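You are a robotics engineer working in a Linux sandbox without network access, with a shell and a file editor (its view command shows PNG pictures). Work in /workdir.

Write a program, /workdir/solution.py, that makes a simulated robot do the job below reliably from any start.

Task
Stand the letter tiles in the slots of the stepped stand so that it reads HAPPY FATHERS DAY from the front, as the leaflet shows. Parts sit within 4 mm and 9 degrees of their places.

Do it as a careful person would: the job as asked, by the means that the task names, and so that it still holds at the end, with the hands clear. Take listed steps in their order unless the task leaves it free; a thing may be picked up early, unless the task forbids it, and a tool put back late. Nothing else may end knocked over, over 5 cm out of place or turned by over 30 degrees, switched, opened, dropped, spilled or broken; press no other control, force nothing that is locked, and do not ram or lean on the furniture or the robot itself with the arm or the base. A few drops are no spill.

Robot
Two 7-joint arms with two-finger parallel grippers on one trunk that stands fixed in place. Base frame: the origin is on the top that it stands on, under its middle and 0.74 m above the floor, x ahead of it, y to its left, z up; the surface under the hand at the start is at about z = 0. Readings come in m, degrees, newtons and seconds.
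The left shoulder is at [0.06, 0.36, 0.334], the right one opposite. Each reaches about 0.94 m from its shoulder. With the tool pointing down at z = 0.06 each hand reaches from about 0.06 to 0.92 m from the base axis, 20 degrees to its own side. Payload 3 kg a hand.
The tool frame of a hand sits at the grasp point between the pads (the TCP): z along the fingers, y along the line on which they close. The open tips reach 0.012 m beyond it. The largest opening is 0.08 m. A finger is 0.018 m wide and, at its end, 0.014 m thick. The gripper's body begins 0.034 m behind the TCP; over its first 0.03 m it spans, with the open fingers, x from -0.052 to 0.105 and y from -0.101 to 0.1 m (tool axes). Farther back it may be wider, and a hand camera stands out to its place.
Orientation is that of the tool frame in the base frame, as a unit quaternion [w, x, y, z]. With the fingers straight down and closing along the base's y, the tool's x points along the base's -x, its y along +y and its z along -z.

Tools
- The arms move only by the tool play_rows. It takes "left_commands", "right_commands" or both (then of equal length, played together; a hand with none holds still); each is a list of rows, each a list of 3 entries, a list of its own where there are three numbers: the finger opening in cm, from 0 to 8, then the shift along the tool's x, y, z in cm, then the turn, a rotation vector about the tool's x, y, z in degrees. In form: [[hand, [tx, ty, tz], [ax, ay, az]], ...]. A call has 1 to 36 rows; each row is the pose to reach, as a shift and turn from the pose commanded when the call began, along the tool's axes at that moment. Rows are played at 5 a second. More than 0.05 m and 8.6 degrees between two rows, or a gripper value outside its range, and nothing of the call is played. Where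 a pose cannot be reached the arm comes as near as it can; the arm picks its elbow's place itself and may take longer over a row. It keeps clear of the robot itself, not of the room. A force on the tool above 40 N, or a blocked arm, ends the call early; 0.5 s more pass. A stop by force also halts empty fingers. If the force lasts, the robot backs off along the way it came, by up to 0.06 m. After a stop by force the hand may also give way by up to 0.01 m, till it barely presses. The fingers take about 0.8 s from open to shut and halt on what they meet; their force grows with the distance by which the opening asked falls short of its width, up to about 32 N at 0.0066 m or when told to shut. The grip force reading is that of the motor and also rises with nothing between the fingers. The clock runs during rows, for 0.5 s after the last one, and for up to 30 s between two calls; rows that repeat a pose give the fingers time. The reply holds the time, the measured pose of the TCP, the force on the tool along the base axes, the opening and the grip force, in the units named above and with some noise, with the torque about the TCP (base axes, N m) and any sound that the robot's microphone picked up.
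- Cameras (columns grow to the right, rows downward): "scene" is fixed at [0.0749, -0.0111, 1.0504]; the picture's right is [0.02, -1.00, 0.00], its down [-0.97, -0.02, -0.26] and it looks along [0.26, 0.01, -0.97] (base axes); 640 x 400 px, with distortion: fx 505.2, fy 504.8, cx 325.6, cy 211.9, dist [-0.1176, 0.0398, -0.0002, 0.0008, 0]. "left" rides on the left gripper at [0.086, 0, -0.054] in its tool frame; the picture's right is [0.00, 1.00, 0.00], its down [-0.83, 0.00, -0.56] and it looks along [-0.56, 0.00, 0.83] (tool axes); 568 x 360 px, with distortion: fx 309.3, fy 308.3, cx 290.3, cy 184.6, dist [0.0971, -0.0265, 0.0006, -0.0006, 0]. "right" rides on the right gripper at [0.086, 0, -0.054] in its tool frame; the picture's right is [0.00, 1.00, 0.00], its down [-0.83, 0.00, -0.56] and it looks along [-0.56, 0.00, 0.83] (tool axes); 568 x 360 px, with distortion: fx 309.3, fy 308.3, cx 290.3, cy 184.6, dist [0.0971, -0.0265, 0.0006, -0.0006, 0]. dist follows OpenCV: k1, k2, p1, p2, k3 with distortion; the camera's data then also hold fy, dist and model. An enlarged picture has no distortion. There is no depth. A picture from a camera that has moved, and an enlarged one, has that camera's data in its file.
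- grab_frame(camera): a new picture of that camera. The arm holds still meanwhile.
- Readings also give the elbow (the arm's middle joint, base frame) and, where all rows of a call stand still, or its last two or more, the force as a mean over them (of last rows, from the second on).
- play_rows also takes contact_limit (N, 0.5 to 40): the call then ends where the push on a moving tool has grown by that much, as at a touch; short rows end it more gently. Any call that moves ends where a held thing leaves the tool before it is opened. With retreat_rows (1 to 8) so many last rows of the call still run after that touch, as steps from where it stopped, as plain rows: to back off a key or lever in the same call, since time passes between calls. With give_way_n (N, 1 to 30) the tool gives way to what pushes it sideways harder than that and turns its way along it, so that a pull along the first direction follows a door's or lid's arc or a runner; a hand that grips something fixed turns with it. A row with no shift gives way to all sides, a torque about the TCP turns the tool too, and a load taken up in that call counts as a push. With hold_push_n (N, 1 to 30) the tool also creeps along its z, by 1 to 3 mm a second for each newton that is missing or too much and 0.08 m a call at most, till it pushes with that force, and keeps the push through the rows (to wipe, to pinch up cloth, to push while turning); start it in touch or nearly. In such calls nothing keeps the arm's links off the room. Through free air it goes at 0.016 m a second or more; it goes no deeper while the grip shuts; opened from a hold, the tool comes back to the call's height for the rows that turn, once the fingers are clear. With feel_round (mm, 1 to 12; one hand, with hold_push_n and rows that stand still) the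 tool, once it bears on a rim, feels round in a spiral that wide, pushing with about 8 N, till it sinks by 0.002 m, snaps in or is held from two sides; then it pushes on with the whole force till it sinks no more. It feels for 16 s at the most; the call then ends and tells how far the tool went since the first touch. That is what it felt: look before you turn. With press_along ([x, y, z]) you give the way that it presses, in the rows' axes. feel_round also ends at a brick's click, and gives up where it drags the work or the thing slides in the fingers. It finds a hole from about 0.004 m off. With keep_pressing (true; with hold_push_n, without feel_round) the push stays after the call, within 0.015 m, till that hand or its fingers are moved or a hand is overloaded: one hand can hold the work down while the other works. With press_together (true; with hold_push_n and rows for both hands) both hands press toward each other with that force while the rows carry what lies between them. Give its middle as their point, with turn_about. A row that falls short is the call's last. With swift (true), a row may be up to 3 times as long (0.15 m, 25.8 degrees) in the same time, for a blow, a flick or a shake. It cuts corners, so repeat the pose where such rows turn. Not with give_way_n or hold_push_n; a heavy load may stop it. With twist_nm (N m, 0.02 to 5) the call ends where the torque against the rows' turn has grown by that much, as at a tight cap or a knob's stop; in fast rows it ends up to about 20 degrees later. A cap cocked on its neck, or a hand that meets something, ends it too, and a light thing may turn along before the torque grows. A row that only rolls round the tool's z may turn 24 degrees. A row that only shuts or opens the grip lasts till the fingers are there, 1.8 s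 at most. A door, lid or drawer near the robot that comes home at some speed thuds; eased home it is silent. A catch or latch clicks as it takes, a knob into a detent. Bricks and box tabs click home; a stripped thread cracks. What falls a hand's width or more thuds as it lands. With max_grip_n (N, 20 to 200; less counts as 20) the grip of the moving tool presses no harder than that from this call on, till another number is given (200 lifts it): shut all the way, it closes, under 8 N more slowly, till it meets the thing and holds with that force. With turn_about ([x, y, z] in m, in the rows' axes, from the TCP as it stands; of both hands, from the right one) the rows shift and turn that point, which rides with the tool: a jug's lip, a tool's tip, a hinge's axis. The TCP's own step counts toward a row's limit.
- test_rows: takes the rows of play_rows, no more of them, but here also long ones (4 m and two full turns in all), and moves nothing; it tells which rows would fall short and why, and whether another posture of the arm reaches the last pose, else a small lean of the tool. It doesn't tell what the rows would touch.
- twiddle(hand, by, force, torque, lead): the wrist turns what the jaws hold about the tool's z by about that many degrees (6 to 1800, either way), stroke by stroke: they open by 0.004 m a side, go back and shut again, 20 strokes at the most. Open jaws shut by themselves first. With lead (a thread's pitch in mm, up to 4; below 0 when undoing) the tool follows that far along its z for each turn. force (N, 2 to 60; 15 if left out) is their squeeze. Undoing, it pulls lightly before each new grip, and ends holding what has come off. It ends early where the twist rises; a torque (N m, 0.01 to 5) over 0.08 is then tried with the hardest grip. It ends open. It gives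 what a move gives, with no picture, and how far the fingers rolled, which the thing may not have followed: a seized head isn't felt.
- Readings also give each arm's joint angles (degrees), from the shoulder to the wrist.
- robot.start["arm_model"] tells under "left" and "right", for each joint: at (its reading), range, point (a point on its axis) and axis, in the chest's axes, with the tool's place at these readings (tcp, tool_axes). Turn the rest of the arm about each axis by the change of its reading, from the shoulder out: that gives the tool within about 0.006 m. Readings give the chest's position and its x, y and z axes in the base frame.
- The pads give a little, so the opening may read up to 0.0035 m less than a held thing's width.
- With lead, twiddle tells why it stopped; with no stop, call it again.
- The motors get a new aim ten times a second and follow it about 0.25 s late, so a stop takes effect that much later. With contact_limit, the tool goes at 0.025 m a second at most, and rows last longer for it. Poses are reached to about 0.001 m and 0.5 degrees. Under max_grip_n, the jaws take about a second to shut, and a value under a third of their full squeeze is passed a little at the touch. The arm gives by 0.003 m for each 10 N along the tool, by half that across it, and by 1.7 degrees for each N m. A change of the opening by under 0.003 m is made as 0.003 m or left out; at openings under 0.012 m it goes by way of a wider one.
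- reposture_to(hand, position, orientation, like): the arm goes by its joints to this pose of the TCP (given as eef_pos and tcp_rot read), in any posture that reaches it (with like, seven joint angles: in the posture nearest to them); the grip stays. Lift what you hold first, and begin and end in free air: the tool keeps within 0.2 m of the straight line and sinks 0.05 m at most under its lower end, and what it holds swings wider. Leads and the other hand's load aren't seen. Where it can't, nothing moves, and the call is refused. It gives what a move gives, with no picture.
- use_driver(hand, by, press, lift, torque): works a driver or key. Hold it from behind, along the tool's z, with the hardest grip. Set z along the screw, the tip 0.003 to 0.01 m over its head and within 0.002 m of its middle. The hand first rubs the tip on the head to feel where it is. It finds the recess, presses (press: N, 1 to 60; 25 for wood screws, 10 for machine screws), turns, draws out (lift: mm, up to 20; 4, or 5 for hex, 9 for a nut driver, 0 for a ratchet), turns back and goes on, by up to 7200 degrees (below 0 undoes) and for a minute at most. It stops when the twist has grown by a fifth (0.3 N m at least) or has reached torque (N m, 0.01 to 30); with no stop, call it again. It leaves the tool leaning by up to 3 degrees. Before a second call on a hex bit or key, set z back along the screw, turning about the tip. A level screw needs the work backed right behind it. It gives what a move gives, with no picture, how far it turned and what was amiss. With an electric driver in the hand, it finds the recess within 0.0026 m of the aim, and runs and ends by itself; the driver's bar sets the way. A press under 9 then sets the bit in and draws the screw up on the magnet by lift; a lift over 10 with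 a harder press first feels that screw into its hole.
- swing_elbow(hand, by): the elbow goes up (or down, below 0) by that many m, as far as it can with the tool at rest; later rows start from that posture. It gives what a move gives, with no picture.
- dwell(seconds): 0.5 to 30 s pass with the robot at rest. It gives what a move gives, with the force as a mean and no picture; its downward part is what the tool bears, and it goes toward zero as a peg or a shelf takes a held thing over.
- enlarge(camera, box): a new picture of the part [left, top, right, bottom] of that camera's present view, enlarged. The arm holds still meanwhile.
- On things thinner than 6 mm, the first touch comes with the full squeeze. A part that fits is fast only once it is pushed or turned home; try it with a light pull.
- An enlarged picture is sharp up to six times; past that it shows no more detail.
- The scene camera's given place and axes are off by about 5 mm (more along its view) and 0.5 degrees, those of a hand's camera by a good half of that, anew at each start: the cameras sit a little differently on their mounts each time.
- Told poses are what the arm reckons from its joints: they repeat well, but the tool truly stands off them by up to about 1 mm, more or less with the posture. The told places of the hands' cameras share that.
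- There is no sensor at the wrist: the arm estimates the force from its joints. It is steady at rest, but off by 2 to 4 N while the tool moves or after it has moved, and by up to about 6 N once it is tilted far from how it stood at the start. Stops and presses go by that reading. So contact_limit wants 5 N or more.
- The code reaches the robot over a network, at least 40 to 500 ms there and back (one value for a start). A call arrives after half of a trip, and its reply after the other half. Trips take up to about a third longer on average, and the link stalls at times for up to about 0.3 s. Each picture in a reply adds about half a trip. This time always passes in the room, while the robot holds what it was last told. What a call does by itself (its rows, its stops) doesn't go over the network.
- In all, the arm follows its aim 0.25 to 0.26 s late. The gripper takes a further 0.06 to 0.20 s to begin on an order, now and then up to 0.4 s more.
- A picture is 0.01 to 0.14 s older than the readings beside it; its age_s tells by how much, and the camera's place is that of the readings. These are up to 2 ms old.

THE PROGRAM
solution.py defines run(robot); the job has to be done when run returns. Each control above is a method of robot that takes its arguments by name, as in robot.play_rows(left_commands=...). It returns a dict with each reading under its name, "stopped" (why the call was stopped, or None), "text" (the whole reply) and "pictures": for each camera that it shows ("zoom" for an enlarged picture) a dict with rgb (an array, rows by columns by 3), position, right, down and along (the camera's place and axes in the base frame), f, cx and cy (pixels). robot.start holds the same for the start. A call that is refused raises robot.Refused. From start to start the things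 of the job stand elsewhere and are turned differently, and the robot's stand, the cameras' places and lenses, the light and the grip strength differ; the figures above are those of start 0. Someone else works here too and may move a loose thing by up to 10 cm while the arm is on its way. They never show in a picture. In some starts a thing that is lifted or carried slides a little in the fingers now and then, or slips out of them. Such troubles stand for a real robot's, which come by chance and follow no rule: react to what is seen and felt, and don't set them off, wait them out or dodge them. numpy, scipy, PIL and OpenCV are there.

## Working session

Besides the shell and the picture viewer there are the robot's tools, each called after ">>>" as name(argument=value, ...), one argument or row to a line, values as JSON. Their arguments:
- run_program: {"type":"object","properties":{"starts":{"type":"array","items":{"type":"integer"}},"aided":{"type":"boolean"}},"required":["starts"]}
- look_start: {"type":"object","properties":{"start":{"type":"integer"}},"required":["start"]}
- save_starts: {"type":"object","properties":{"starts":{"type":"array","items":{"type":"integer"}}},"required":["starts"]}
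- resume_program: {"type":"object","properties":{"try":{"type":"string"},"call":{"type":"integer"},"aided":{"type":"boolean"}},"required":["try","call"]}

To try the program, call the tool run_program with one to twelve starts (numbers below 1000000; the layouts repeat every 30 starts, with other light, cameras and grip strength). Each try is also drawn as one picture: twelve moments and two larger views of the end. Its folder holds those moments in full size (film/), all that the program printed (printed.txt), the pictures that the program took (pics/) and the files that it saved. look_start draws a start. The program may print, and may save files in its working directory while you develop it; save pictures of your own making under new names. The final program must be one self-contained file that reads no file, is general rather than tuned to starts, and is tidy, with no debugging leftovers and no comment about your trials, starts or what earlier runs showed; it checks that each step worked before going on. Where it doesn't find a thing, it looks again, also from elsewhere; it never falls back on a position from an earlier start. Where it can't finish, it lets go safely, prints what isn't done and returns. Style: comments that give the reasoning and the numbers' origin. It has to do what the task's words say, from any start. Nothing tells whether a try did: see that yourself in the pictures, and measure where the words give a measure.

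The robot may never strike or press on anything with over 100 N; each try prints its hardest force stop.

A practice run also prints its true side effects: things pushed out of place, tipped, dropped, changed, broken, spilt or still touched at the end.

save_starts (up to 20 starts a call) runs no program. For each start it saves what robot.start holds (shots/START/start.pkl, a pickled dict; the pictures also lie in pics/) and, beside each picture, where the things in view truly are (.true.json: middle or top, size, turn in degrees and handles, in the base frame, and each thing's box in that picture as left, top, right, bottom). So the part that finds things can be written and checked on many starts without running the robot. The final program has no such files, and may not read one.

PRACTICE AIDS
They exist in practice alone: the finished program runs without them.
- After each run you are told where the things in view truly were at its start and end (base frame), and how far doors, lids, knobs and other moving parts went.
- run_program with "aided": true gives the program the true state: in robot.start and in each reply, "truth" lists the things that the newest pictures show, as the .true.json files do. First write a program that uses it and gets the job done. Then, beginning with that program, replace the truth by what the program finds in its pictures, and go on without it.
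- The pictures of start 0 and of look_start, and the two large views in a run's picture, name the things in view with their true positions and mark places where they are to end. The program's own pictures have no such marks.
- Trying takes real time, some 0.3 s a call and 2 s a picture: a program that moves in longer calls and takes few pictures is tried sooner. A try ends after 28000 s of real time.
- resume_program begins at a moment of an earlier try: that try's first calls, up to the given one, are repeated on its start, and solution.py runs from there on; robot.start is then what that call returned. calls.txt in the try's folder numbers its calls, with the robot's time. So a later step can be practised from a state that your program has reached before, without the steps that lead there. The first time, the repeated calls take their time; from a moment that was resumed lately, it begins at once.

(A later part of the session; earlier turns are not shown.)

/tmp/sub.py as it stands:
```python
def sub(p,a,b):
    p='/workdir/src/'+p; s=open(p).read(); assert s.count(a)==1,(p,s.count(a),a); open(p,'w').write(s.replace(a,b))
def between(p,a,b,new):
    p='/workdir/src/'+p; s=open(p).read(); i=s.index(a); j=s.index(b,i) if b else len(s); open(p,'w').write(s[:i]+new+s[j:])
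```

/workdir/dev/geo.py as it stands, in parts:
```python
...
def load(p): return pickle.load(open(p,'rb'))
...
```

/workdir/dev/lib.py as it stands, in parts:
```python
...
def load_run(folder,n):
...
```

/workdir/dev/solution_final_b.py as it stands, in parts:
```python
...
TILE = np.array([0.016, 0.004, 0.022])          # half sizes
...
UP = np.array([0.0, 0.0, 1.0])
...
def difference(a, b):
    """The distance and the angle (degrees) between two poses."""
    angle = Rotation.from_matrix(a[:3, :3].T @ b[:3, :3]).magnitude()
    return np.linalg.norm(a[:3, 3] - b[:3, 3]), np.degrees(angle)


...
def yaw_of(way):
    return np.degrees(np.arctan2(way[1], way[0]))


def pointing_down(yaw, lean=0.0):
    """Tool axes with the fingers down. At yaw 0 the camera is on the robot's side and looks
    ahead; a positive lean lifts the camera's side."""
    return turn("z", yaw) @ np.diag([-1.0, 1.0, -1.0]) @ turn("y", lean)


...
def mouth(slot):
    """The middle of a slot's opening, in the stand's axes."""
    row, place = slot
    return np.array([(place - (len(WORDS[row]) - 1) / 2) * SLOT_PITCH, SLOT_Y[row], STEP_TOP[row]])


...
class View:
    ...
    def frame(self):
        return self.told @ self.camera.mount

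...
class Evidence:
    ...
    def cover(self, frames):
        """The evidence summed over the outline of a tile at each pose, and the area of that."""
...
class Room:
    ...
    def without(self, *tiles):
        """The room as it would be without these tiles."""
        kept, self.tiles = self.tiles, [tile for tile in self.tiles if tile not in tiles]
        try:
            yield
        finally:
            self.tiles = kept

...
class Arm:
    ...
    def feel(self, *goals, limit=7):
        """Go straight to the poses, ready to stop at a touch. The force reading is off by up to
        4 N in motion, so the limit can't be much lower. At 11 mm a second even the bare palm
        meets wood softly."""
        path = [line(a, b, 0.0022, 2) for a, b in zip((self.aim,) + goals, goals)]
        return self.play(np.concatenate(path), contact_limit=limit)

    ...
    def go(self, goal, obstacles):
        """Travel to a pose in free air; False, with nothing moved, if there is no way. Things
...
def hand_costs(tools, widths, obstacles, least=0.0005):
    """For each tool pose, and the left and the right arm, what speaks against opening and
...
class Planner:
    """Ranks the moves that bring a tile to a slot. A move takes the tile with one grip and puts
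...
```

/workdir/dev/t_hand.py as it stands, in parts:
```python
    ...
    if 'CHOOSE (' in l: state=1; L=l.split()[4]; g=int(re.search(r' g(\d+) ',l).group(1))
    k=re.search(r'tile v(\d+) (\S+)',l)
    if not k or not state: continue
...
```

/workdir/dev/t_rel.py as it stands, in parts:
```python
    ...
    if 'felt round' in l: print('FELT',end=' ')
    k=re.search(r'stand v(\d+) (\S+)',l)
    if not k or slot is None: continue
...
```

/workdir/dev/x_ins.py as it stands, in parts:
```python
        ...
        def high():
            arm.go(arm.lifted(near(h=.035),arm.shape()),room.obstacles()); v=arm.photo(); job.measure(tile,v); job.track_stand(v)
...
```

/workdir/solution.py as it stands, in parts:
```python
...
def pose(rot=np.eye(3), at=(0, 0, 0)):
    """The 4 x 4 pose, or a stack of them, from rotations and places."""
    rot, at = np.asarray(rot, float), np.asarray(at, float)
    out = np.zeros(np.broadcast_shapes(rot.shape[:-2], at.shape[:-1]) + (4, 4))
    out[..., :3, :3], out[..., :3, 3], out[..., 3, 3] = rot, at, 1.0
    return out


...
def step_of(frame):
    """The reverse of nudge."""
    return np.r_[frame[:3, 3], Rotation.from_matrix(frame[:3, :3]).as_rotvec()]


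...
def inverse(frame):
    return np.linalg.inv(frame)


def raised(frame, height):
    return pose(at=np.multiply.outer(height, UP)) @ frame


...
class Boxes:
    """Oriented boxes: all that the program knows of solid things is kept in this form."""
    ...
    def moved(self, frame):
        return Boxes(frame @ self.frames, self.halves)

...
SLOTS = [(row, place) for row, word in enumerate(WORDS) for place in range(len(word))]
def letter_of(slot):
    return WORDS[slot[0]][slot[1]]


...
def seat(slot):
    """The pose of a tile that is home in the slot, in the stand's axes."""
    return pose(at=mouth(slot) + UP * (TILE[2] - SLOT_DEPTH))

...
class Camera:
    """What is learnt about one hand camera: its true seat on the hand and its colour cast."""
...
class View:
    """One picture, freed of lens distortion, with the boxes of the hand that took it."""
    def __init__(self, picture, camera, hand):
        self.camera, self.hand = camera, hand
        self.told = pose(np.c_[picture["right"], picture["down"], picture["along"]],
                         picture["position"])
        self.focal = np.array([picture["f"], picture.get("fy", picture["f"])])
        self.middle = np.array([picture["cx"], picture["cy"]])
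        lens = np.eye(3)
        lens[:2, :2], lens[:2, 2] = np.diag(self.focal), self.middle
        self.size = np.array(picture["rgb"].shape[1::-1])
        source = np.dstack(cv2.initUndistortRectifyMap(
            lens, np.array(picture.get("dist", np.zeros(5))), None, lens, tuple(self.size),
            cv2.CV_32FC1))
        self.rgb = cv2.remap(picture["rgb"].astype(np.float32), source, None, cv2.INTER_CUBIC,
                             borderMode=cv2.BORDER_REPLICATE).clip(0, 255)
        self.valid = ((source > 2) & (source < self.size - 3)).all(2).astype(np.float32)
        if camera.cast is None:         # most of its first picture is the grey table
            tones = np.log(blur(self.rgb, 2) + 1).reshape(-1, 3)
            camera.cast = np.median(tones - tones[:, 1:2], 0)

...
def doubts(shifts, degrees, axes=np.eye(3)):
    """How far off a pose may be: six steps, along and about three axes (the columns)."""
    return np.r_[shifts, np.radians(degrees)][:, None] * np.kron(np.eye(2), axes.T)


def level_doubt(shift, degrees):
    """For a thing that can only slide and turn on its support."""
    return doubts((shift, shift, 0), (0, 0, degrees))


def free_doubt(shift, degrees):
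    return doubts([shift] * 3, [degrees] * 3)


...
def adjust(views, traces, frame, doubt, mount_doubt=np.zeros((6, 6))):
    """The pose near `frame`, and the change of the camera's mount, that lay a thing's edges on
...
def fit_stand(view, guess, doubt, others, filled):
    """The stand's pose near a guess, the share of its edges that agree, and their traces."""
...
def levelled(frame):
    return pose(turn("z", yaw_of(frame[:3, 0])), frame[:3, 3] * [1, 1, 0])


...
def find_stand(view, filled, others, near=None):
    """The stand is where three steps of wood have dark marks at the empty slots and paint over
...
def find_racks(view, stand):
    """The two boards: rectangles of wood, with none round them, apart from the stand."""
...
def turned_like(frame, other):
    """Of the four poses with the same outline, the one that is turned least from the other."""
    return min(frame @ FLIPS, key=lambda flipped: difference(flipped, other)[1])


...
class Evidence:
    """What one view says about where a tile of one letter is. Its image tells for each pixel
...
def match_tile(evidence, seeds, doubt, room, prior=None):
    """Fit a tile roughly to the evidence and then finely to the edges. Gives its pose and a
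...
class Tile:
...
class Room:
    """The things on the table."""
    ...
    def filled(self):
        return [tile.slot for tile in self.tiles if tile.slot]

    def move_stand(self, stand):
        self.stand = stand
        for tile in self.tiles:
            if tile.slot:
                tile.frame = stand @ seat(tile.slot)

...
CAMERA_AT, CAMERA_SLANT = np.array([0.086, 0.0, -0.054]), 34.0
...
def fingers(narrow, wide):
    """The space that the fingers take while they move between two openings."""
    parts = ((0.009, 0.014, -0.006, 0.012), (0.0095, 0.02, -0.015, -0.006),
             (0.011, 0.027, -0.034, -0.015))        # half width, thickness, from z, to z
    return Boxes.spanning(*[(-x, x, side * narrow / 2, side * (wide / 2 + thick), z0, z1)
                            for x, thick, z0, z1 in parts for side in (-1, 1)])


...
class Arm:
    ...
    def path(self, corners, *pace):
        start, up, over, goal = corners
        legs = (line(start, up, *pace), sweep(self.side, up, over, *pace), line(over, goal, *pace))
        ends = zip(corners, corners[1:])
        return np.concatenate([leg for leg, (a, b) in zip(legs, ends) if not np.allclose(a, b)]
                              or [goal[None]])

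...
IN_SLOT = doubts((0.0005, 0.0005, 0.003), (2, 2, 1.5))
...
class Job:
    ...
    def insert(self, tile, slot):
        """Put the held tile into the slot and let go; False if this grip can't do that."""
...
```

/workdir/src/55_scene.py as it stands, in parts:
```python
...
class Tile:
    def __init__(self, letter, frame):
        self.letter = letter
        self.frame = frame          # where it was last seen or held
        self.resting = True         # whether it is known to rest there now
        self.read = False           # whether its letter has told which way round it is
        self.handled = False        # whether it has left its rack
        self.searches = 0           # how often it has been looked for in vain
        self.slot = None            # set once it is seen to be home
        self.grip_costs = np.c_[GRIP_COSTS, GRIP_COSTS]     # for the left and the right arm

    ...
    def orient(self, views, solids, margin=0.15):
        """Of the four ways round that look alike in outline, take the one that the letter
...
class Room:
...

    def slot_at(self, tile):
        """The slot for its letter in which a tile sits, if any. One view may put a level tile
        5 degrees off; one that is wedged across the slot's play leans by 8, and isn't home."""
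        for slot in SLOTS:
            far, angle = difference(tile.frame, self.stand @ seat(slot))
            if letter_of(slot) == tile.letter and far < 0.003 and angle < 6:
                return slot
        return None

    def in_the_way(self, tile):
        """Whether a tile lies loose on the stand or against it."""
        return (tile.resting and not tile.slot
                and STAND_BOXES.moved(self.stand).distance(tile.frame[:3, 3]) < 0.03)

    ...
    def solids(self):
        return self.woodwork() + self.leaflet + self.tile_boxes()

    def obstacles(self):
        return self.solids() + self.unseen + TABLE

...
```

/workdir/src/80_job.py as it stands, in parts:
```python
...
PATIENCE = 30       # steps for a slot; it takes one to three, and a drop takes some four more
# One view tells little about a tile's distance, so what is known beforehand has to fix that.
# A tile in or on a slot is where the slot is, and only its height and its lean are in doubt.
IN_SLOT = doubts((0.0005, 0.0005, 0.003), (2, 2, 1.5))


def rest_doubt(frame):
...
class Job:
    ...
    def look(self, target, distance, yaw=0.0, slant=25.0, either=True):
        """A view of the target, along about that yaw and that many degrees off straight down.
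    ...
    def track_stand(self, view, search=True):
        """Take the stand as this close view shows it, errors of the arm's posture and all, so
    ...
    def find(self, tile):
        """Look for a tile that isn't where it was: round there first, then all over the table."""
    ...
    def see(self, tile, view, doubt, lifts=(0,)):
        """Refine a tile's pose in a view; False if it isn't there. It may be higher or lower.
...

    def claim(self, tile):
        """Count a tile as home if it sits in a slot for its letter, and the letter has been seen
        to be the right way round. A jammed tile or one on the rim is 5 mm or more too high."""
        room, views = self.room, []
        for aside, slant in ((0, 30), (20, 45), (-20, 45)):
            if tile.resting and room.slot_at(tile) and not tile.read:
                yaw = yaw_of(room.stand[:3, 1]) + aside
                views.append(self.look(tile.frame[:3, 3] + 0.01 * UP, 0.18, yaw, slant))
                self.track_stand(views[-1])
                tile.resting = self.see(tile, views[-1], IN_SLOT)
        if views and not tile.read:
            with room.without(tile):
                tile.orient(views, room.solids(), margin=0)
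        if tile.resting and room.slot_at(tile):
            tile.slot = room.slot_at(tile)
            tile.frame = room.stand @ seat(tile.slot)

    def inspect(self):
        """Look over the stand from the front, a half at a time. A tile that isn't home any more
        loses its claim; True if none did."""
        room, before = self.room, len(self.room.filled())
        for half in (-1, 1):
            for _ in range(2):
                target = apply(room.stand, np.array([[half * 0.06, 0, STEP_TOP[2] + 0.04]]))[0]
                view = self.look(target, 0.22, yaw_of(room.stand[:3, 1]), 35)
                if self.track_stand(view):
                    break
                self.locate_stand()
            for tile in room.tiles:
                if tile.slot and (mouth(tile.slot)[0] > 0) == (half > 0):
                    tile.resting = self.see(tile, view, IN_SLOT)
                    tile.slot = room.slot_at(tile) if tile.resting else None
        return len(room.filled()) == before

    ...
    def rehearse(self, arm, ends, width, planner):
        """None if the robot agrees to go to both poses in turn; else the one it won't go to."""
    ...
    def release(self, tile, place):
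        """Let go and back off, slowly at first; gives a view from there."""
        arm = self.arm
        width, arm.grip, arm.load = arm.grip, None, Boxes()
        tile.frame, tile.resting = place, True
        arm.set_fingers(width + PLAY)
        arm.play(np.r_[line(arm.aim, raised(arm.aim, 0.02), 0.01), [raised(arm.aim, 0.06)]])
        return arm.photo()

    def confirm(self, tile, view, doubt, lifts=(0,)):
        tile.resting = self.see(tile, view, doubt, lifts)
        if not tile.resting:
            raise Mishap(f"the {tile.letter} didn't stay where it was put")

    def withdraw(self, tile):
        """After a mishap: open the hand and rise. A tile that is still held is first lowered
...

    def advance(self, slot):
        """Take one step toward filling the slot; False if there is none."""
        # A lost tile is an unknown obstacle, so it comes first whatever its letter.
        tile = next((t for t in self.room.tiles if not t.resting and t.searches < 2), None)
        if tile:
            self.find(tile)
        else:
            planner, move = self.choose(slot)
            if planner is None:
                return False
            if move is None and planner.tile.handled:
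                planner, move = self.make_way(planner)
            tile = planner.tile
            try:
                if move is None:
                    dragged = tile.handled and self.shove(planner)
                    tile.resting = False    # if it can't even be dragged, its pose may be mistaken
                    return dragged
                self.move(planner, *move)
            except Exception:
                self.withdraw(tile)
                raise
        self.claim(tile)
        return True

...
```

View /tmp/c219.png

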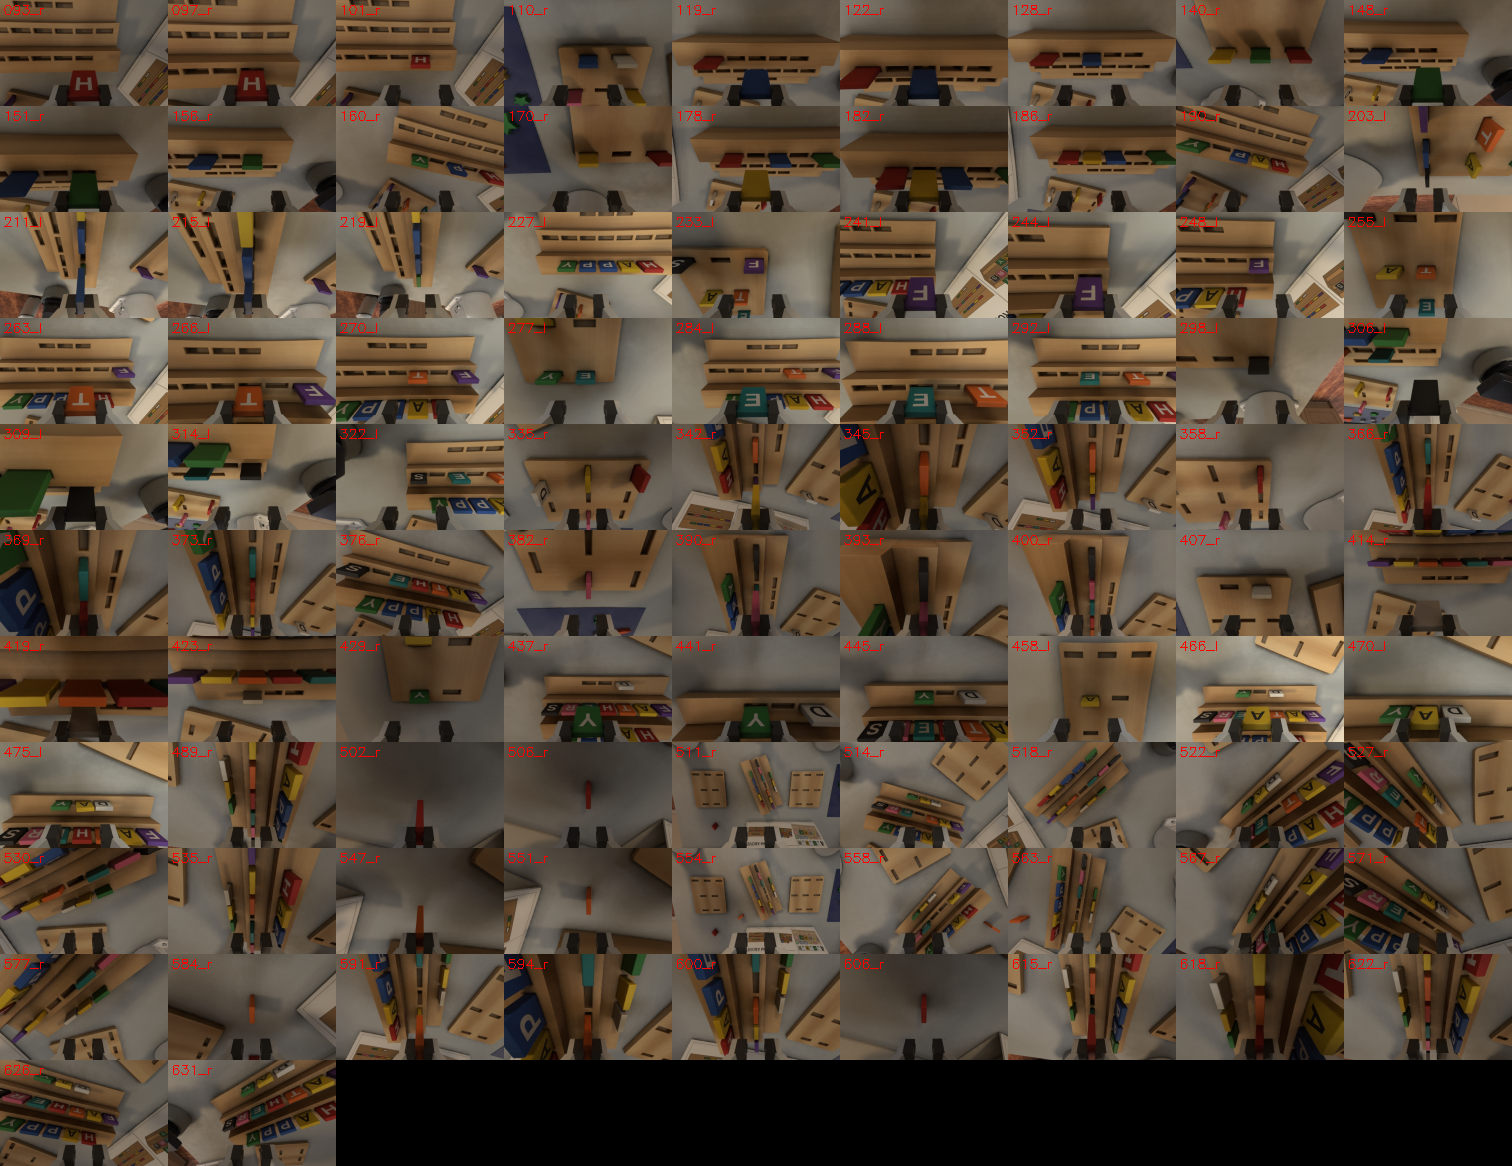

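View /tmp/c212.png

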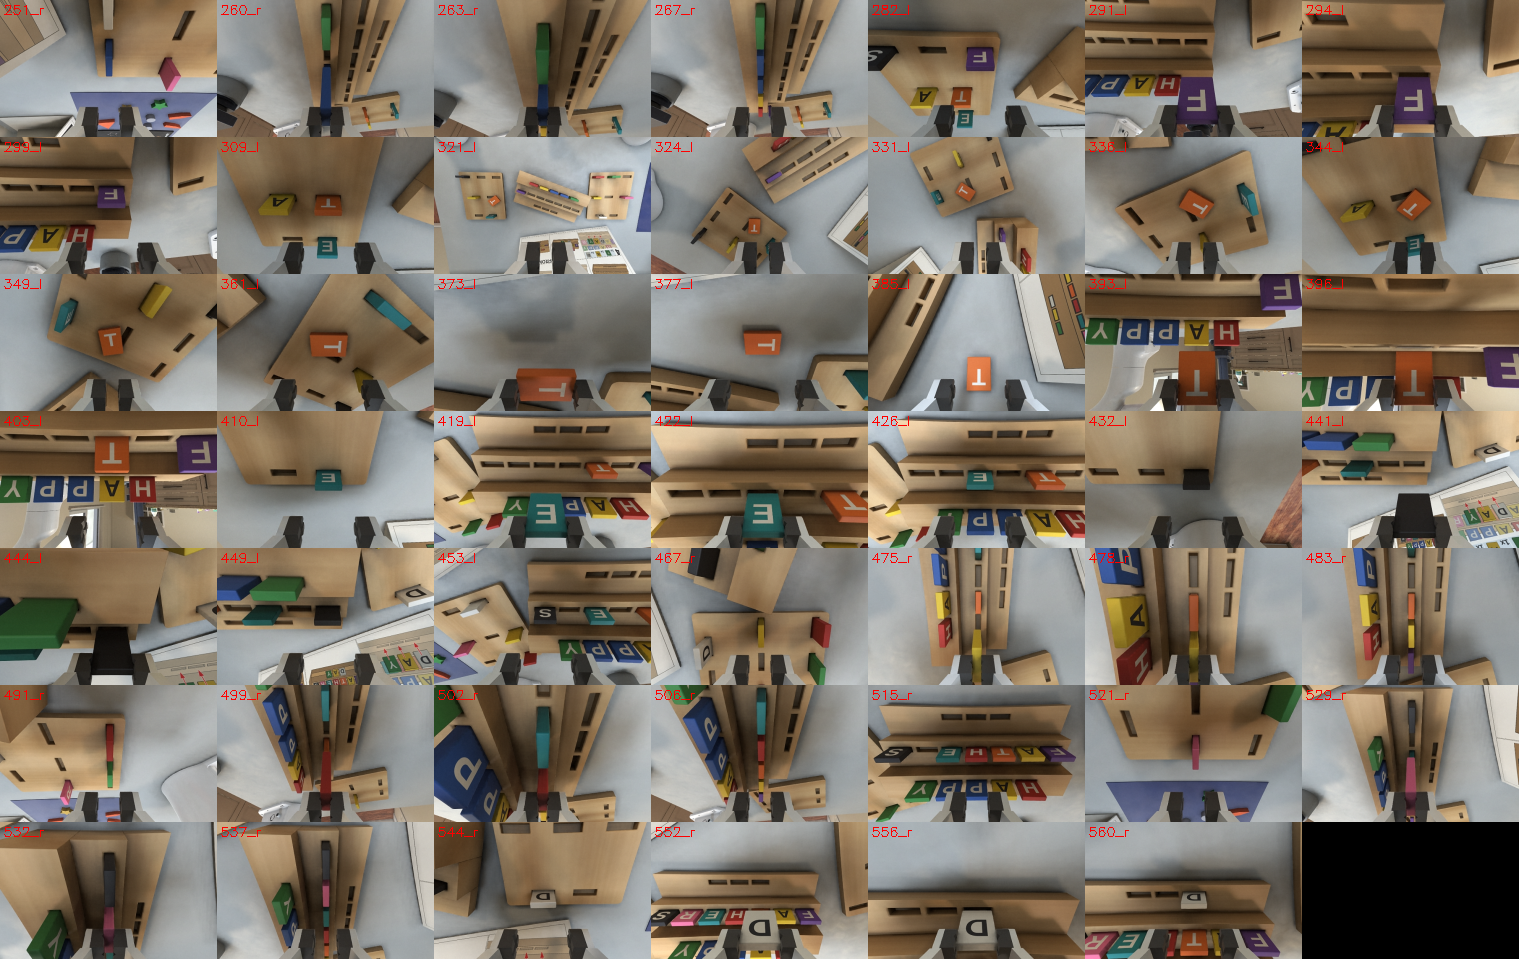

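```bash
cd /workdir && ls runs/032_start219/pics/*.png | sed 's/.*\///;s/.png//' | tr '\n' ' ' | cut -c1-260; echo; python - <<'E'
import cv2,numpy as np
d='/workdir/runs/032_start219/pics/'
ims=[cv2.resize(cv2.convertScaleAbs(cv2.imread(d+n+'.png'),alpha=a)[y:y+170,x:x+190],None,fx=2,fy=2,interpolation=cv2.INTER_CUBIC) for n,x,y,a in(('470_left',195,170,1),('475_left',195,120,1),('527_right',195,100,1.6),('626_right',200,0,1.6))]
cv2.imwrite('/tmp/z.png',np.hstack(ims))
E
```

```text
000_left 000_right 000_scene 009_right 013_right 016_right 023_right 027_right 030_right 034_right 037_right 048_left 052_left 055_left 059_left 062_left 066_left 069_left 084_right 093_right 097_right 101_right 110_right 119_right 122_right 128_right 140_righ
```

View /tmp/z.png

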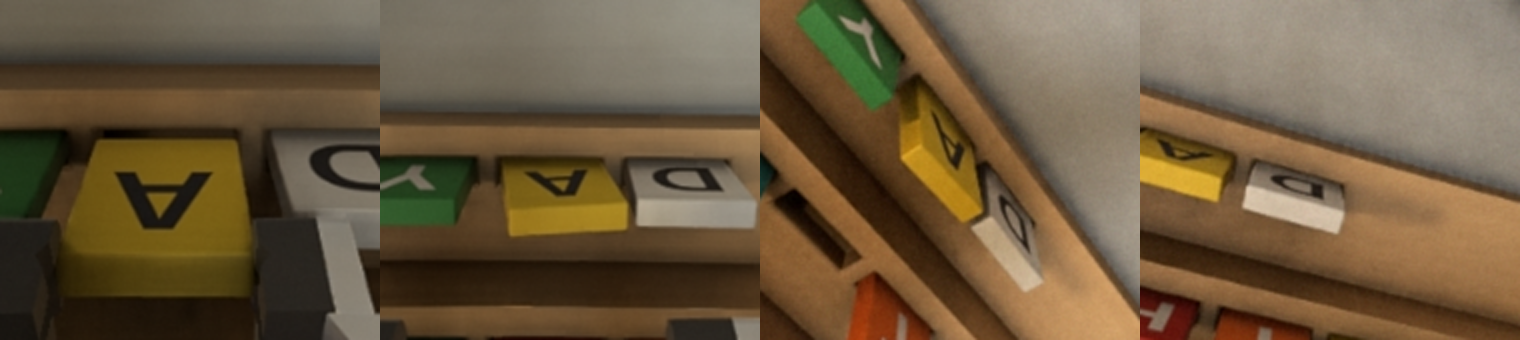

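```bash
cd /workdir && cat > dev/replay.py <<'E'
import sys,json,cv2,numpy as np
sys.dont_write_bytecode=True
sys.path.insert(0,'/workdir')
from solution import *
np.set_printoptions(precision=1,suppress=True,linewidth=200)
class Replay:
    def __init__(s,run,right,left):
        s.D=f'/workdir/runs/{run}/pics/'; s.cam={'left':Camera(),'right':Camera()}; s.room=Room()
        for side,ns in(('right',right),('left',left)):
            vs=[s.V(n,side,.08) for n in ns]; top=vs[0]
            stand=fit_stand(top,find_stand(top,(),Boxes()),level_doubt(.004,2),Boxes(),())[0]
            tr=[fit_stand(v,find_stand(v,(),Boxes(),stand),free_doubt(.005,.5),Boxes(),())[2][0] for v in vs]
            stand,ch,sh=adjust(vs,tr,stand,level_doubt(.01,2),free_doubt(.004,.4)); s.cam[side].mount=ch; print(sh,stand[:3,3]*1000)
            s.room.stand=stand
        s.room.racks=find_racks(top,stand)
    def V(s,n,side,width=0.042):
        p=json.load(open(f'{s.D}{n:03d}_{side}.json')); p['rgb']=cv2.imread(f'{s.D}{n:03d}_{side}.png')[...,::-1].copy()
        told=pose(np.c_[p['right'],p['down'],p['along']],p['position'])
        tool=told@inverse(pose(np.c_[(0,1,0),(-.829,0,-.559),(-.559,0,.829)],CAMERA_AT))
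        return View(p,s.cam[side],fingers(width-.001,width+.002).moved(tool))
    def fill(s,slots):
        s.room.tiles=[]
        for k in slots:
            t=Tile(letter_of(k),s.room.stand@seat(k)); t.slot=k; s.room.tiles.append(t)
    def test(s,slot,*views):
        room=s.room
        for a in views:
            v=s.V(*a)
            st,sh,_=fit_stand(v,levelled(room.stand),doubts((.001,.001,.0005),(.1,.1,.35)),room.racks,room.filled())
            if sh>.65: room.move_stand(st)
            home=room.stand@seat(slot)
            ev=[Evidence(v,letter_of(slot),room,np.linalg.norm(v.eye-home[:3,3]))]
            for nm,db in (('slot',IN_SLOT),('wedge',doubts((.002,.0005,.003),(2,8,1.5),home[:3,:3]))):
                f,g=match_tile(ev,raised(home,np.repeat((0,.005),3)),db,room,home); x=step_of(inverse(home)@turned_like(f,home))
                print(a,'%.2f'%sh,nm,x[:3]*1000,np.degrees(x[3:]),'%.2f'%g)
E
python - <<'E'
import sys; sys.path.insert(0,'/workdir/dev')
from replay import *
r=Replay('032_start219',(9,16,23,27,30),(48,52,55,59,62)); r.fill([s for s in SLOTS if s!=(2,1)])
r.test((2,1),(475,'left'),(522,'right',.018),(527,'right',.018),(567,'right',.018),(571,'right',.018),(626,'right',.018))
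r=Replay('030_start206',(9,20,23,27,30),(48,52,55,59,62)); r.fill([(0,0),(0,1),(0,2),(0,4)])
r.test((0,3),(240,'right',.018),(253,'left',.018),(268,'left',.018))
E
```

```text
0.998972250770812 [305.   36.6   0. ]
0.9973132724341752 [305.3  37.7   0. ]
(475, 'left') 0.86 slot [-1.6  0.3  3.7] [-1.7 -1.5  3.1] 0.64
(475, 'left') 0.86 wedge [-3.1  0.7  3.9] [ 0.  -7.6  0.7] 0.98
(522, 'right', 0.018) 0.87 slot [-1.1  1.2  0.3] [-2.2 -2.9  2.1] 0.67
(522, 'right', 0.018) 0.87 wedge [-3.6  0.1  3.4] [-1.3 -8.   0.2] 0.92
(527, 'right', 0.018) 0.89 slot [-1.  -0.4  6.1] [-0.6 -7.5  0.3] 0.91
(527, 'right', 0.018) 0.89 wedge [-1.9  0.2  4.2] [-0.6 -7.9  0.3] 0.91
(567, 'right', 0.018) 0.93 slot [-0.2  0.3  0.2] [ 0.3 -0.4 -0.2] 1.00
(567, 'right', 0.018) 0.93 wedge [-0.7  0.1  0.8] [ 0.2 -0.  -0.1] 1.00
(571, 'right', 0.018) 0.88 slot [-0.1  0.1  0.3] [ 0.  -0.7 -0.3] 0.95
(571, 'right', 0.018) 0.88 wedge [-0.2  0.1  0.1] [-0.1 -0.8 -0.3] 0.95
(626, 'right', 0.018) 0.94 slot [ 0.5  0.3 -0.8] [-1.4 -2.4 -0.5] 0.97
(626, 'right', 0.018) 0.94 wedge [-1.1  0.  -1.5] [-1.7  2.6  0.5] 0.93
0.9846804014791336 [368.9  18.6   0. ]
0.9865771812080537 [368.8  18.7   0. ]
(240, 'right', 0.018) 0.91 slot [-0.2 -0.3  7.5] [-1.4 -0.6 -0.7] 0.89
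(240, 'right', 0.018) 0.91 wedge [-0.9  0.1  2.3] [ 0.2  4.9 -1. ] 0.82
(253, 'left', 0.018) 0.91 slot [-0.1  0.1 -0.7] [ 0.3 -0.9 -0.2] 0.93
(253, 'left', 0.018) 0.91 wedge [-0.4  0.1 -0.4] [ 0.3 -0.8 -0.2] 0.93
(268, 'left', 0.018) 0.88 slot [-0.1  0.2 -0.3] [ 0.2 -0.6  0.4] 1.00
(268, 'left', 0.018) 0.88 wedge [-0.5  0.2  0.2] [ 0.2 -0.4  0.4] 1.00
```

```bash
cd /workdir && sed -n 1,60p dev/lib.py | cut -c1-200; grep -n "IN_SLOT" src/*.py
```

```text
import sys,glob,pickle,json,time,os
W='/workdir/'
for f in sorted(glob.glob(W+'src/*.py')):
    exec(compile(open(f).read(),f,'exec'))
np.set_printoptions(precision=3,suppress=True,linewidth=200)
if 'hand_boxes' not in globals():
    def hand_boxes(w):
        h=w/2; sp=[]
        for s in(-1,1): sp+=[(-.011,.011,s*(h-.001),s*(h+.016),-.006,.013),(-.012,.012,s*h,s*(h+.027),-.034,-.006)]
        return Boxes.spanning(*sp)
def tool_of(st,side):
    q=st[side+'_tcp_rot']; return pose(Rotation.from_quat([q[1],q[2],q[3],q[0]]).as_matrix(),st[side+'_eef_pos'])
def load_view(path,side,cam):
    d=pickle.load(open(path,'rb')); t=tool_of(d['st'],side)
    v=View(d['pic'],cam,hand_boxes(d['st'][side+'_grip_width']).moved(t)); v.tool=t; return v
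def tpose(t): return pose(turn('z',t['yaw']),t['centre'])
STARTS=(12,20,24,36,53,67)
STD=[(.25,.218,'H'),(.25,.28,'Y'),(.25,.342,'A'),(.335,.218,'A'),(.335,.28,'H'),(.335,.342,'R'),(.42,.249,'D'),(.42,.311,'P'),(.25,-.208,'F'),(.25,-.27,'P'),(.25,-.332,'S'),(.335,-.239,'T'),(.335,-.30
def lettered(tr):
    tiles=[t for t in tr if 'tile' in t['name']]; P=np.array([t['centre'][:2] for t in tiles]); Q=np.array([q[:2] for q in STD])
    P=P-P.mean(0)+Q.mean(0)
    return [(STD[np.linalg.norm(Q-p,axis=1).argmin()][2],tpose(t)) for p,t in zip(P,tiles)]
def draw(v,boxes,im=None,col=(0,255,255),k=1):
    if im is None: im=cv2.resize(v.rgb[...,::-1].astype(np.uint8),None,fx=k,fy=k,interpolation=cv2.INTER_CUBIC).copy()
    for f,h in zip(boxes.frames,boxes.halves):
        c=((v.project(apply(f,CORNERS*h))+.5)*k-.5).clip(-5e3,5e3)
        for i in range(8):
            for b in(1,2,4):
                if not i&b: cv2.line(im,tuple((c[i]*16).astype(int)),tuple((c[i|b]*16).astype(int)),col,1,cv2.LINE_AA,4)
    return im
def load_run(folder,n):
    d=pickle.load(open(f'{folder}/v{n:03d}.pkl','rb')); cam=Camera(); cam.mount=d['mount']; cam.cast=d['cast']
    v=View(d['pic'],cam,fingers(d['width']-.001,d['width']+.002).moved(d['tool'])); v.tool=d['tool']; v.n=n; v.d=d
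    r=Room(); s=d['room']; r.stand=s['stand']; r.racks=Boxes(*s['racks']); r.leaflet=Boxes(*s['leaflet']); r.spots=s['spots']; r.unseen=Boxes(*s['unseen'])
    for t in s['tiles']:
        k=Tile(t['letter'],t['frame']); k.__dict__.update(t); r.tiles.append(k)
    f=f'{folder}/v{n:03d}_fit.pkl'
    v.fit=pickle.load(open(f,'rb')) if os.path.exists(f) else None
    return v,r
def crop(v,frame,boxes=(),k=6,half=.032,cols=((0,255,255),(255,0,255),(0,255,0))):
    c=v.project(frame[:3,3][None])[0]; r=half*v.focal[0]/np.linalg.norm(v.eye-frame[:3,3]); k=k
    im=cv2.resize(v.rgb[...,::-1].astype(np.uint8),None,fx=k,fy=k,interpolation=cv2.INTER_CUBIC).copy()
    for b,col in zip(boxes,cols): draw(v,b,im,col,k)
    return cv2.getRectSubPix(im,(int(2*r*k),int(2*r*k)),(float(c[0]*k),float(c[1]*k)))
def sheet(ims,name,cols=3,size=480):
    ims=[cv2.resize(i,(size,size*i.shape[0]//i.shape[1]),interpolation=cv2.INTER_AREA) for i in ims]
    while len(ims)%cols: ims.append(0*ims[0])
    cv2.imwrite(name,np.vstack([np.hstack(ims[i:i+cols]) for i in range(0,len(ims),cols)]))
src/80_job.py:9:IN_SLOT = doubts((0.0005, 0.0005, 0.003), (2, 2, 1.5))
src/80_job.py:223:                tile.resting = self.see(tile, views[-1], IN_SLOT)
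src/80_job.py:244:                    tile.resting = self.see(tile, view, IN_SLOT)
src/80_job.py:403:                self.confirm(tile, view, IN_SLOT, (0, 0.005))
```

```bash
cd /workdir && cat > dev/t_wedge.py <<'E'
exec(open('/workdir/dev/lib.py').read())
import re
def slot_doubt(stand,deg):
    d=doubts((0.0005,0.0005,0.003),(2,deg,1.5),stand[:3,:3]); d[4,:3]=0.02*np.radians(deg)*stand[:3,0]; return d
OLD=doubts((0.0005, 0.0005, 0.003), (2, 2, 1.5))
part=int(sys.argv[1]); out=[]
for f in sorted(glob.glob(W+'runs/02[2-48]_*/log.txt'))[part::2]:
    L=open(f).read().split('\n'); F=os.path.dirname(f); jobs=[]
    for i,l in enumerate(L):
        m=re.search(r'claim . \((\d), (\d)\)',l)
        if m and any('release' in x for x in L[i-4:i]):
            k=re.search(r'tile v(\d+)',L[i-1])
            if k and any('release' in x for x in L[i-3:i]): jobs.append(('rel',int(k[1]),[(int(m[1]),int(m[2]))]))
    last=max([i for i,l in enumerate(L) if 'INSPECT True' in l],default=None)
    if last:
        ns=sorted({int(k[1]) for x in L[last-17:last] for k in [re.search(r'stand v(\d+)',x)] if k})[-2:]
        for n,h in zip(ns,(-1,1)): jobs.append(('ins',n,[s for s in SLOTS if (mouth(s)[0]>0)==(h>0)]))
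    for kind,n,slots in jobs:
        v,room=load_run(F,n)
        st,sh,_=fit_stand(v,levelled(room.stand),doubts((.001,.001,.0005),(.1,.1,.35)),room.racks,room.filled())
        if sh>=.65: room.move_stand(st)
        for s in slots:
            home=room.stand@seat(s); t=min(room.tiles,key=lambda t:difference(t.frame,home)[0])
            if difference(t.frame,home)[0]>.01: continue
            with room.without(t):
                ev=[Evidence(v,t.letter,room,np.linalg.norm(v.eye-home[:3,3]))]
                if ev[0].cover(home[None])[1]<.00015: continue
                r=[]
                for db in(OLD,slot_doubt(room.stand,3),slot_doubt(room.stand,5)):
                    lifts=(0,.005) if kind=='rel' else (0,)
                    fr,g=match_tile(ev,raised(home,np.repeat(lifts,6//len(lifts))),db,room,home); a,b=difference(fr,home); r+=[a*1000,b,g]
            out.append((kind,F.split('/')[-1],n,s,r))
pickle.dump(out,open(f'/tmp/wedge{part}.pkl','wb'))
E
(OMP_NUM_THREADS=1 python dev/t_wedge.py 0 & OMP_NUM_THREADS=1 python dev/t_wedge.py 1; wait) 2>&1 | tail; python - <<'E'
import pickle,numpy as np
np.set_printoptions(precision=2,suppress=True,linewidth=200)
o=pickle.load(open('/tmp/wedge0.pkl','rb'))+pickle.load(open('/tmp/wedge1.pkl','rb'))
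for kind in('rel','ins'):
    a=[x for x in o if x[0]==kind]; v=np.array([x[4] for x in a]).reshape(len(a),3,3)
    bad=(v[...,0]>3)|(v[...,1]>6)|(v[...,2]<.5)
    print(kind,len(a),'rejected',bad.sum(0),'angle99',np.percentile(v[...,1],99,axis=0),'far99',np.percentile(v[...,0],99,axis=0))
    for x,b in zip(a,bad):
        if b.any(): print('  ',x[1:4],np.array(x[4]))
E
```

```text
rel 312 rejected [1 5 6] angle99 [3.49 3.54 6.26] far99 [1.94 4.29 3.47]
   ('022_start101', 36, (0, 3)) [0.19 0.57 0.91 7.03 1.35 0.74 3.51 2.63 0.88]
   ('022_start112', 60, (1, 3)) [0.73 0.81 0.97 4.42 3.42 0.86 2.48 4.07 0.73]
   ('023_start130', 123, (1, 1)) [0.2  0.79 1.   4.68 1.88 1.   0.32 0.62 1.  ]
   ('023_start135', 30, (0, 0)) [2.9  2.02 0.85 1.39 3.52 0.79 2.53 6.52 0.7 ]
   ('024_start137', 114, (1, 3)) [2.63 7.93 0.93 3.2  8.24 1.   3.15 8.37 1.  ]
   ('022_start92', 76, (1, 5)) [0.82 0.8  1.   1.08 0.7  1.   4.97 6.62 0.97]
   ('022_start99', 59, (1, 1)) [1.41 1.45 0.94 4.65 6.08 0.94 5.22 6.71 0.94]
   ('024_start138', 107, (1, 6)) [1.53 2.48 0.63 2.98 3.11 0.66 5.53 2.96 0.64]
ins 370 rejected [0 0 0] angle99 [4.13 3.91 3.95] far99 [1.91 1.94 1.96]
```

```bash
cd /workdir && python - <<'E'
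import sys; sys.path.insert(0,'/workdir/dev')
import replay
from replay import *
def slot_doubt(stand,deg):
    d=doubts((0.0005,0.0005,0.003),(2,deg,1.5),stand[:3,:3]); d[4,:3]=0.02*np.radians(deg)*stand[:3,0]; return d
def test(s,slot,*views):
    room=s.room
    for a in views:
        v=s.V(*a)
        st,sh,_=fit_stand(v,levelled(room.stand),doubts((.001,.001,.0005),(.1,.1,.35)),room.racks,room.filled())
        if sh>.65: room.move_stand(st)
        home=room.stand@seat(slot); ev=[Evidence(v,letter_of(slot),room,np.linalg.norm(v.eye-home[:3,3]))]; r=[]
        for db in (IN_SLOT,slot_doubt(room.stand,3),slot_doubt(room.stand,5)):
            for lifts in ((0,.005),(0,0)):
                f,g=match_tile(ev,raised(home,np.repeat(lifts,3)),db,room,home); x,y=difference(f,home); r.append('%.1f %.1f %.2f'%(x*1000,y,g))
        print(a[0],' | '.join(r))
r=Replay('032_start219',(9,16,23,27,30),(48,52,55,59,62)); r.fill([s for s in SLOTS if s!=(2,1)])
test(r,(2,1),(475,'left'),(514,'right',.018),(522,'right',.018),(527,'right',.018),(567,'right',.018),(571,'right',.018),(626,'right',.018))
r=Replay('030_start206',(9,20,23,27,30),(48,52,55,59,62)); r.fill([(0,0),(0,2),(0,4)])
test(r,(0,1),(188,'right'),(200,'right'),(205,'right'),(210,'right'),(214,'right'),(217,'right'))
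E
```

```text
0.998972250770812 [305.   36.6   0. ]
0.9973132724341752 [305.3  37.7   0. ]
475 4.1 3.8 0.64 | 4.1 3.8 0.64 | 5.1 7.5 0.98 | 5.1 7.5 0.98 | 4.9 7.8 0.98 | 4.9 7.8 0.98
514 3.4 3.5 0.63 | 3.3 3.3 0.63 | 4.6 7.6 0.93 | 4.6 7.6 0.93 | 4.4 8.2 0.95 | 4.4 8.2 0.95
522 1.7 4.0 0.67 | 1.7 4.0 0.67 | 3.9 7.9 0.92 | 3.9 7.9 0.92 | 4.9 8.8 0.92 | 4.9 8.8 0.92
527 6.2 7.5 0.91 | 6.2 7.5 0.91 | 4.5 7.0 0.91 | 4.5 7.0 0.91 | 4.4 7.2 0.91 | 4.4 7.2 0.91
567 0.4 0.6 1.00 | 0.4 0.6 1.00 | 0.6 0.6 1.00 | 0.6 0.6 1.00 | 0.6 0.6 1.00 | 0.6 0.6 1.00
571 0.3 0.8 0.95 | 0.3 0.8 0.95 | 0.3 0.8 0.95 | 0.3 0.8 0.95 | 0.3 0.8 0.95 | 0.3 0.8 0.95
626 1.0 2.9 0.97 | 1.0 2.9 0.97 | 1.1 0.3 0.83 | 1.3 0.5 0.83 | 1.3 0.5 0.83 | 1.1 0.3 0.83
0.9846804014791336 [368.9  18.6   0. ]
0.9865771812080537 [368.8  18.7   0. ]
188 1.6 3.6 0.51 | 1.4 3.3 0.51 | 3.1 8.5 0.93 | 3.1 8.3 0.78 | 3.0 8.8 0.93 | 3.0 8.8 0.93
200 7.3 6.1 0.92 | 7.3 6.1 0.92 | 3.9 7.0 1.00 | 3.9 7.0 1.00 | 3.7 7.3 1.00 | 3.7 7.3 1.00
205 4.5 5.1 0.70 | 4.5 5.1 0.70 | 2.7 5.8 0.86 | 2.7 5.8 0.86 | 2.4 6.2 0.83 | 2.4 6.2 0.83
210 5.5 4.3 0.74 | 5.5 4.3 0.74 | 3.1 7.3 0.94 | 3.1 7.3 0.94 | 3.0 7.4 0.94 | 3.0 7.4 0.94
214 5.8 6.2 0.83 | 5.8 6.2 0.83 | 4.2 7.3 0.95 | 4.3 7.1 0.98 | 4.0 7.6 0.95 | 4.0 7.6 0.95
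217 4.3 2.4 0.89 | 4.3 2.4 0.89 | 2.2 4.0 0.85 | 2.2 4.0 0.85 | 2.2 5.7 1.00 | 2.1 5.6 1.00
```

```bash
cd /workdir && python - <<'E'
import sys; sys.path.insert(0,'/tmp')
from sub import *
sub('80_job.py','''# One view tells little about a tile's distance, so what is known beforehand has to fix that.
# A tile in or on a slot is where the slot is, and only its height and its lean are in doubt.
IN_SLOT = doubts((0.0005, 0.0005, 0.003), (2, 2, 1.5))

''','''

def slot_doubt(stand):
    """One view tells little about a tile's distance, so what is known beforehand has to fix that.
    A tile in or on a slot is where the slot is, and only its height and its lean are in doubt.
    It may be wedged along the row, tipped about its foot, 20 mm under its middle."""
    doubt = doubts((0.0005, 0.0005, 0.003), (2, 4, 1.5), stand[:3, :3])
    doubt[4, :3] = np.cross(doubt[4, 3:], 0.02 * UP)
    return doubt

''')
between('80_job.py','    def claim(self, tile):','    def inspect(self):','''    def review(self, tile, slot, aside=0, slant=30):
        """See from the front how a tile sits in a slot; gives that view."""
        room = self.room
        view = self.look(tile.frame[:3, 3] + 0.01 * UP, 0.18, yaw_of(room.stand[:3, 1]) + aside,
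                         slant)
        self.track_stand(view)
        tile.frame = room.stand @ seat(slot)
        tile.resting = self.see(tile, view, slot_doubt(room.stand), (0, 0.005))
        return view

    def claim(self, tile):
        """Count a tile as home if it sits in a slot for its letter, and the letter has been seen
        to be the right way round."""
        room, views = self.room, []
        for aside, slant in ((0, 30), (20, 45), (-20, 45)):
            if room.slot_at(tile) and not tile.read:
                views.append(self.review(tile, room.slot_at(tile), aside, slant))
        if views and not tile.read:
            with room.without(tile):
                tile.orient(views, room.solids(), margin=0)
        tile.slot = room.slot_at(tile)
        if tile.slot:
            tile.frame = room.stand @ seat(tile.slot)

''')
sub('80_job.py','''                    tile.resting = self.see(tile, view, IN_SLOT)
                    tile.slot = room.slot_at(tile) if tile.resting else None
''','''                    tile.resting = self.see(tile, view, slot_doubt(room.stand))
                    tile.slot = room.slot_at(tile)
''')
sub('80_job.py','self.confirm(tile, view, IN_SLOT, (0, 0.005))','self.confirm(tile, view, slot_doubt(room.stand), (0, 0.005))')
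sub('80_job.py','''    def advance(self, slot):
        """Take one step toward filling the slot; False if there is none."""
        # A lost tile is an unknown obstacle, so it comes first whatever its letter.
        tile = next((t for t in self.room.tiles if not t.resting and t.searches < 2), None)
        if tile:
            self.find(tile)
        else:
''','''    def settle(self, tile):
        """For a tile that is in its slot but doesn't seem home. A view along the row can mislead,
        so it is first seen from the front. If it is wedged, the shut fingertips come down flat
        on it: they meet its higher corner first, which rights it."""
        room, slot = self.room, self.room.slot_at(tile, slack=3)
        tile.presses += 1
        self.review(tile, slot)
        if room.slot_at(tile) or not room.slot_at(tile, slack=3):
            return
        # The tips are 12 mm beyond the TCP. They aim 1 mm too low, which presses with some 3 N.
        planner = Planner(room, tile, slot)
        tools = pose(pointing_down(np.arange(0, 360, 15)),
                     planner.seat[:3, 3] + UP * (TILE[2] + 0.011))
        costs = hand_costs(tools, np.zeros(len(tools)), planner.obstacles)
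        for number, side in zip(*np.unravel_index(np.argsort(costs, None), costs.shape)):
            arm, tool = self.arms[side], tools[number]
            if costs[number, side] < np.inf and self.rehearse(arm, [tool], 0, planner) is None:
                arm.opening = 0
                if arm.go(raised(tool, 0.03), room.obstacles()):
                    arm.feel(tool)
                    self.withdraw(tile)
                    self.review(tile, slot)
                    return

    def advance(self, slot):
        """Take one step toward filling the slot; False if there is none."""
        # A lost tile is an unknown obstacle, so it comes first whatever its letter.
        lost = [tile for tile in self.room.tiles if not tile.resting and tile.searches < 2]
        wedged = [tile for tile in self.room.tiles
                  if not tile.slot and tile.presses < 2 and self.room.slot_at(tile, slack=3)]
        if lost or wedged:
            tile = (lost + wedged)[0]
            (self.find if lost else self.settle)(tile)
        else:
''')
between('55_scene.py','    def slot_at(self, tile):','    def in_the_way','''    def slot_at(self, tile, slack=1):
        """The slot for its letter in which a tile sits, if any. One view may put a tile that is
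        home 2 mm and 5 degrees off. A wedged one leans by 8 degrees and is up to 5 mm too high:
        that takes a slack of 3. One on the rim is 11 mm too high."""
        for slot in SLOTS if tile.resting else ():
            far, angle = difference(tile.frame, self.stand @ seat(slot))
            if letter_of(slot) == tile.letter and far < 0.003 * slack and angle < 6 * slack:
                return slot
        return None

''')
sub('55_scene.py','''        self.slot = None            # set''','''        self.presses = 0            # how often it has been seen to since it was put in a slot
        self.slot = None            # set''')
sub('80_job.py','tile.frame, tile.resting = place, True','tile.frame, tile.resting, tile.presses = place, True, 0')
E
cat /tmp/sub.py; grep -n -A3 "^PATIENCE" src/80_job.py; grep -n -B3 -A3 "def inspect\|def in_the_way" src/*.py; awk 'length>100' src/*.py; grep -n IN_SLOT src/*.py dev/debug.py
```

```text
def sub(p,a,b):
    p='/workdir/src/'+p; s=open(p).read(); assert s.count(a)==1,(p,s.count(a),a); open(p,'w').write(s.replace(a,b))
def between(p,a,b,new):
    p='/workdir/src/'+p; s=open(p).read(); i=s.index(a); j=s.index(b,i) if b else len(s); open(p,'w').write(s[:i]+new+s[j:])
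6:PATIENCE = 30       # steps for a slot; it takes one to three, and a drop takes some four more
7-
8-
9-def slot_doubt(stand):
src/55_scene.py-64-                return slot
src/55_scene.py-65-        return None
src/55_scene.py-66-
src/55_scene.py:67:    def in_the_way(self, tile):
src/55_scene.py-68-        """Whether a tile lies loose on the stand or against it."""
src/55_scene.py-69-        return (tile.resting and not tile.slot
src/55_scene.py-70-                and STAND_BOXES.moved(self.stand).distance(tile.frame[:3, 3]) < 0.03)
--
src/80_job.py-241-        if tile.slot:
src/80_job.py-242-            tile.frame = room.stand @ seat(tile.slot)
src/80_job.py-243-
src/80_job.py:244:    def inspect(self):
src/80_job.py-245-        """Look over the stand from the front, a half at a time. A tile that isn't home any more
src/80_job.py-246-        loses its claim; True if none did."""
src/80_job.py-247-        room, before = self.room, len(self.room.filled())
```

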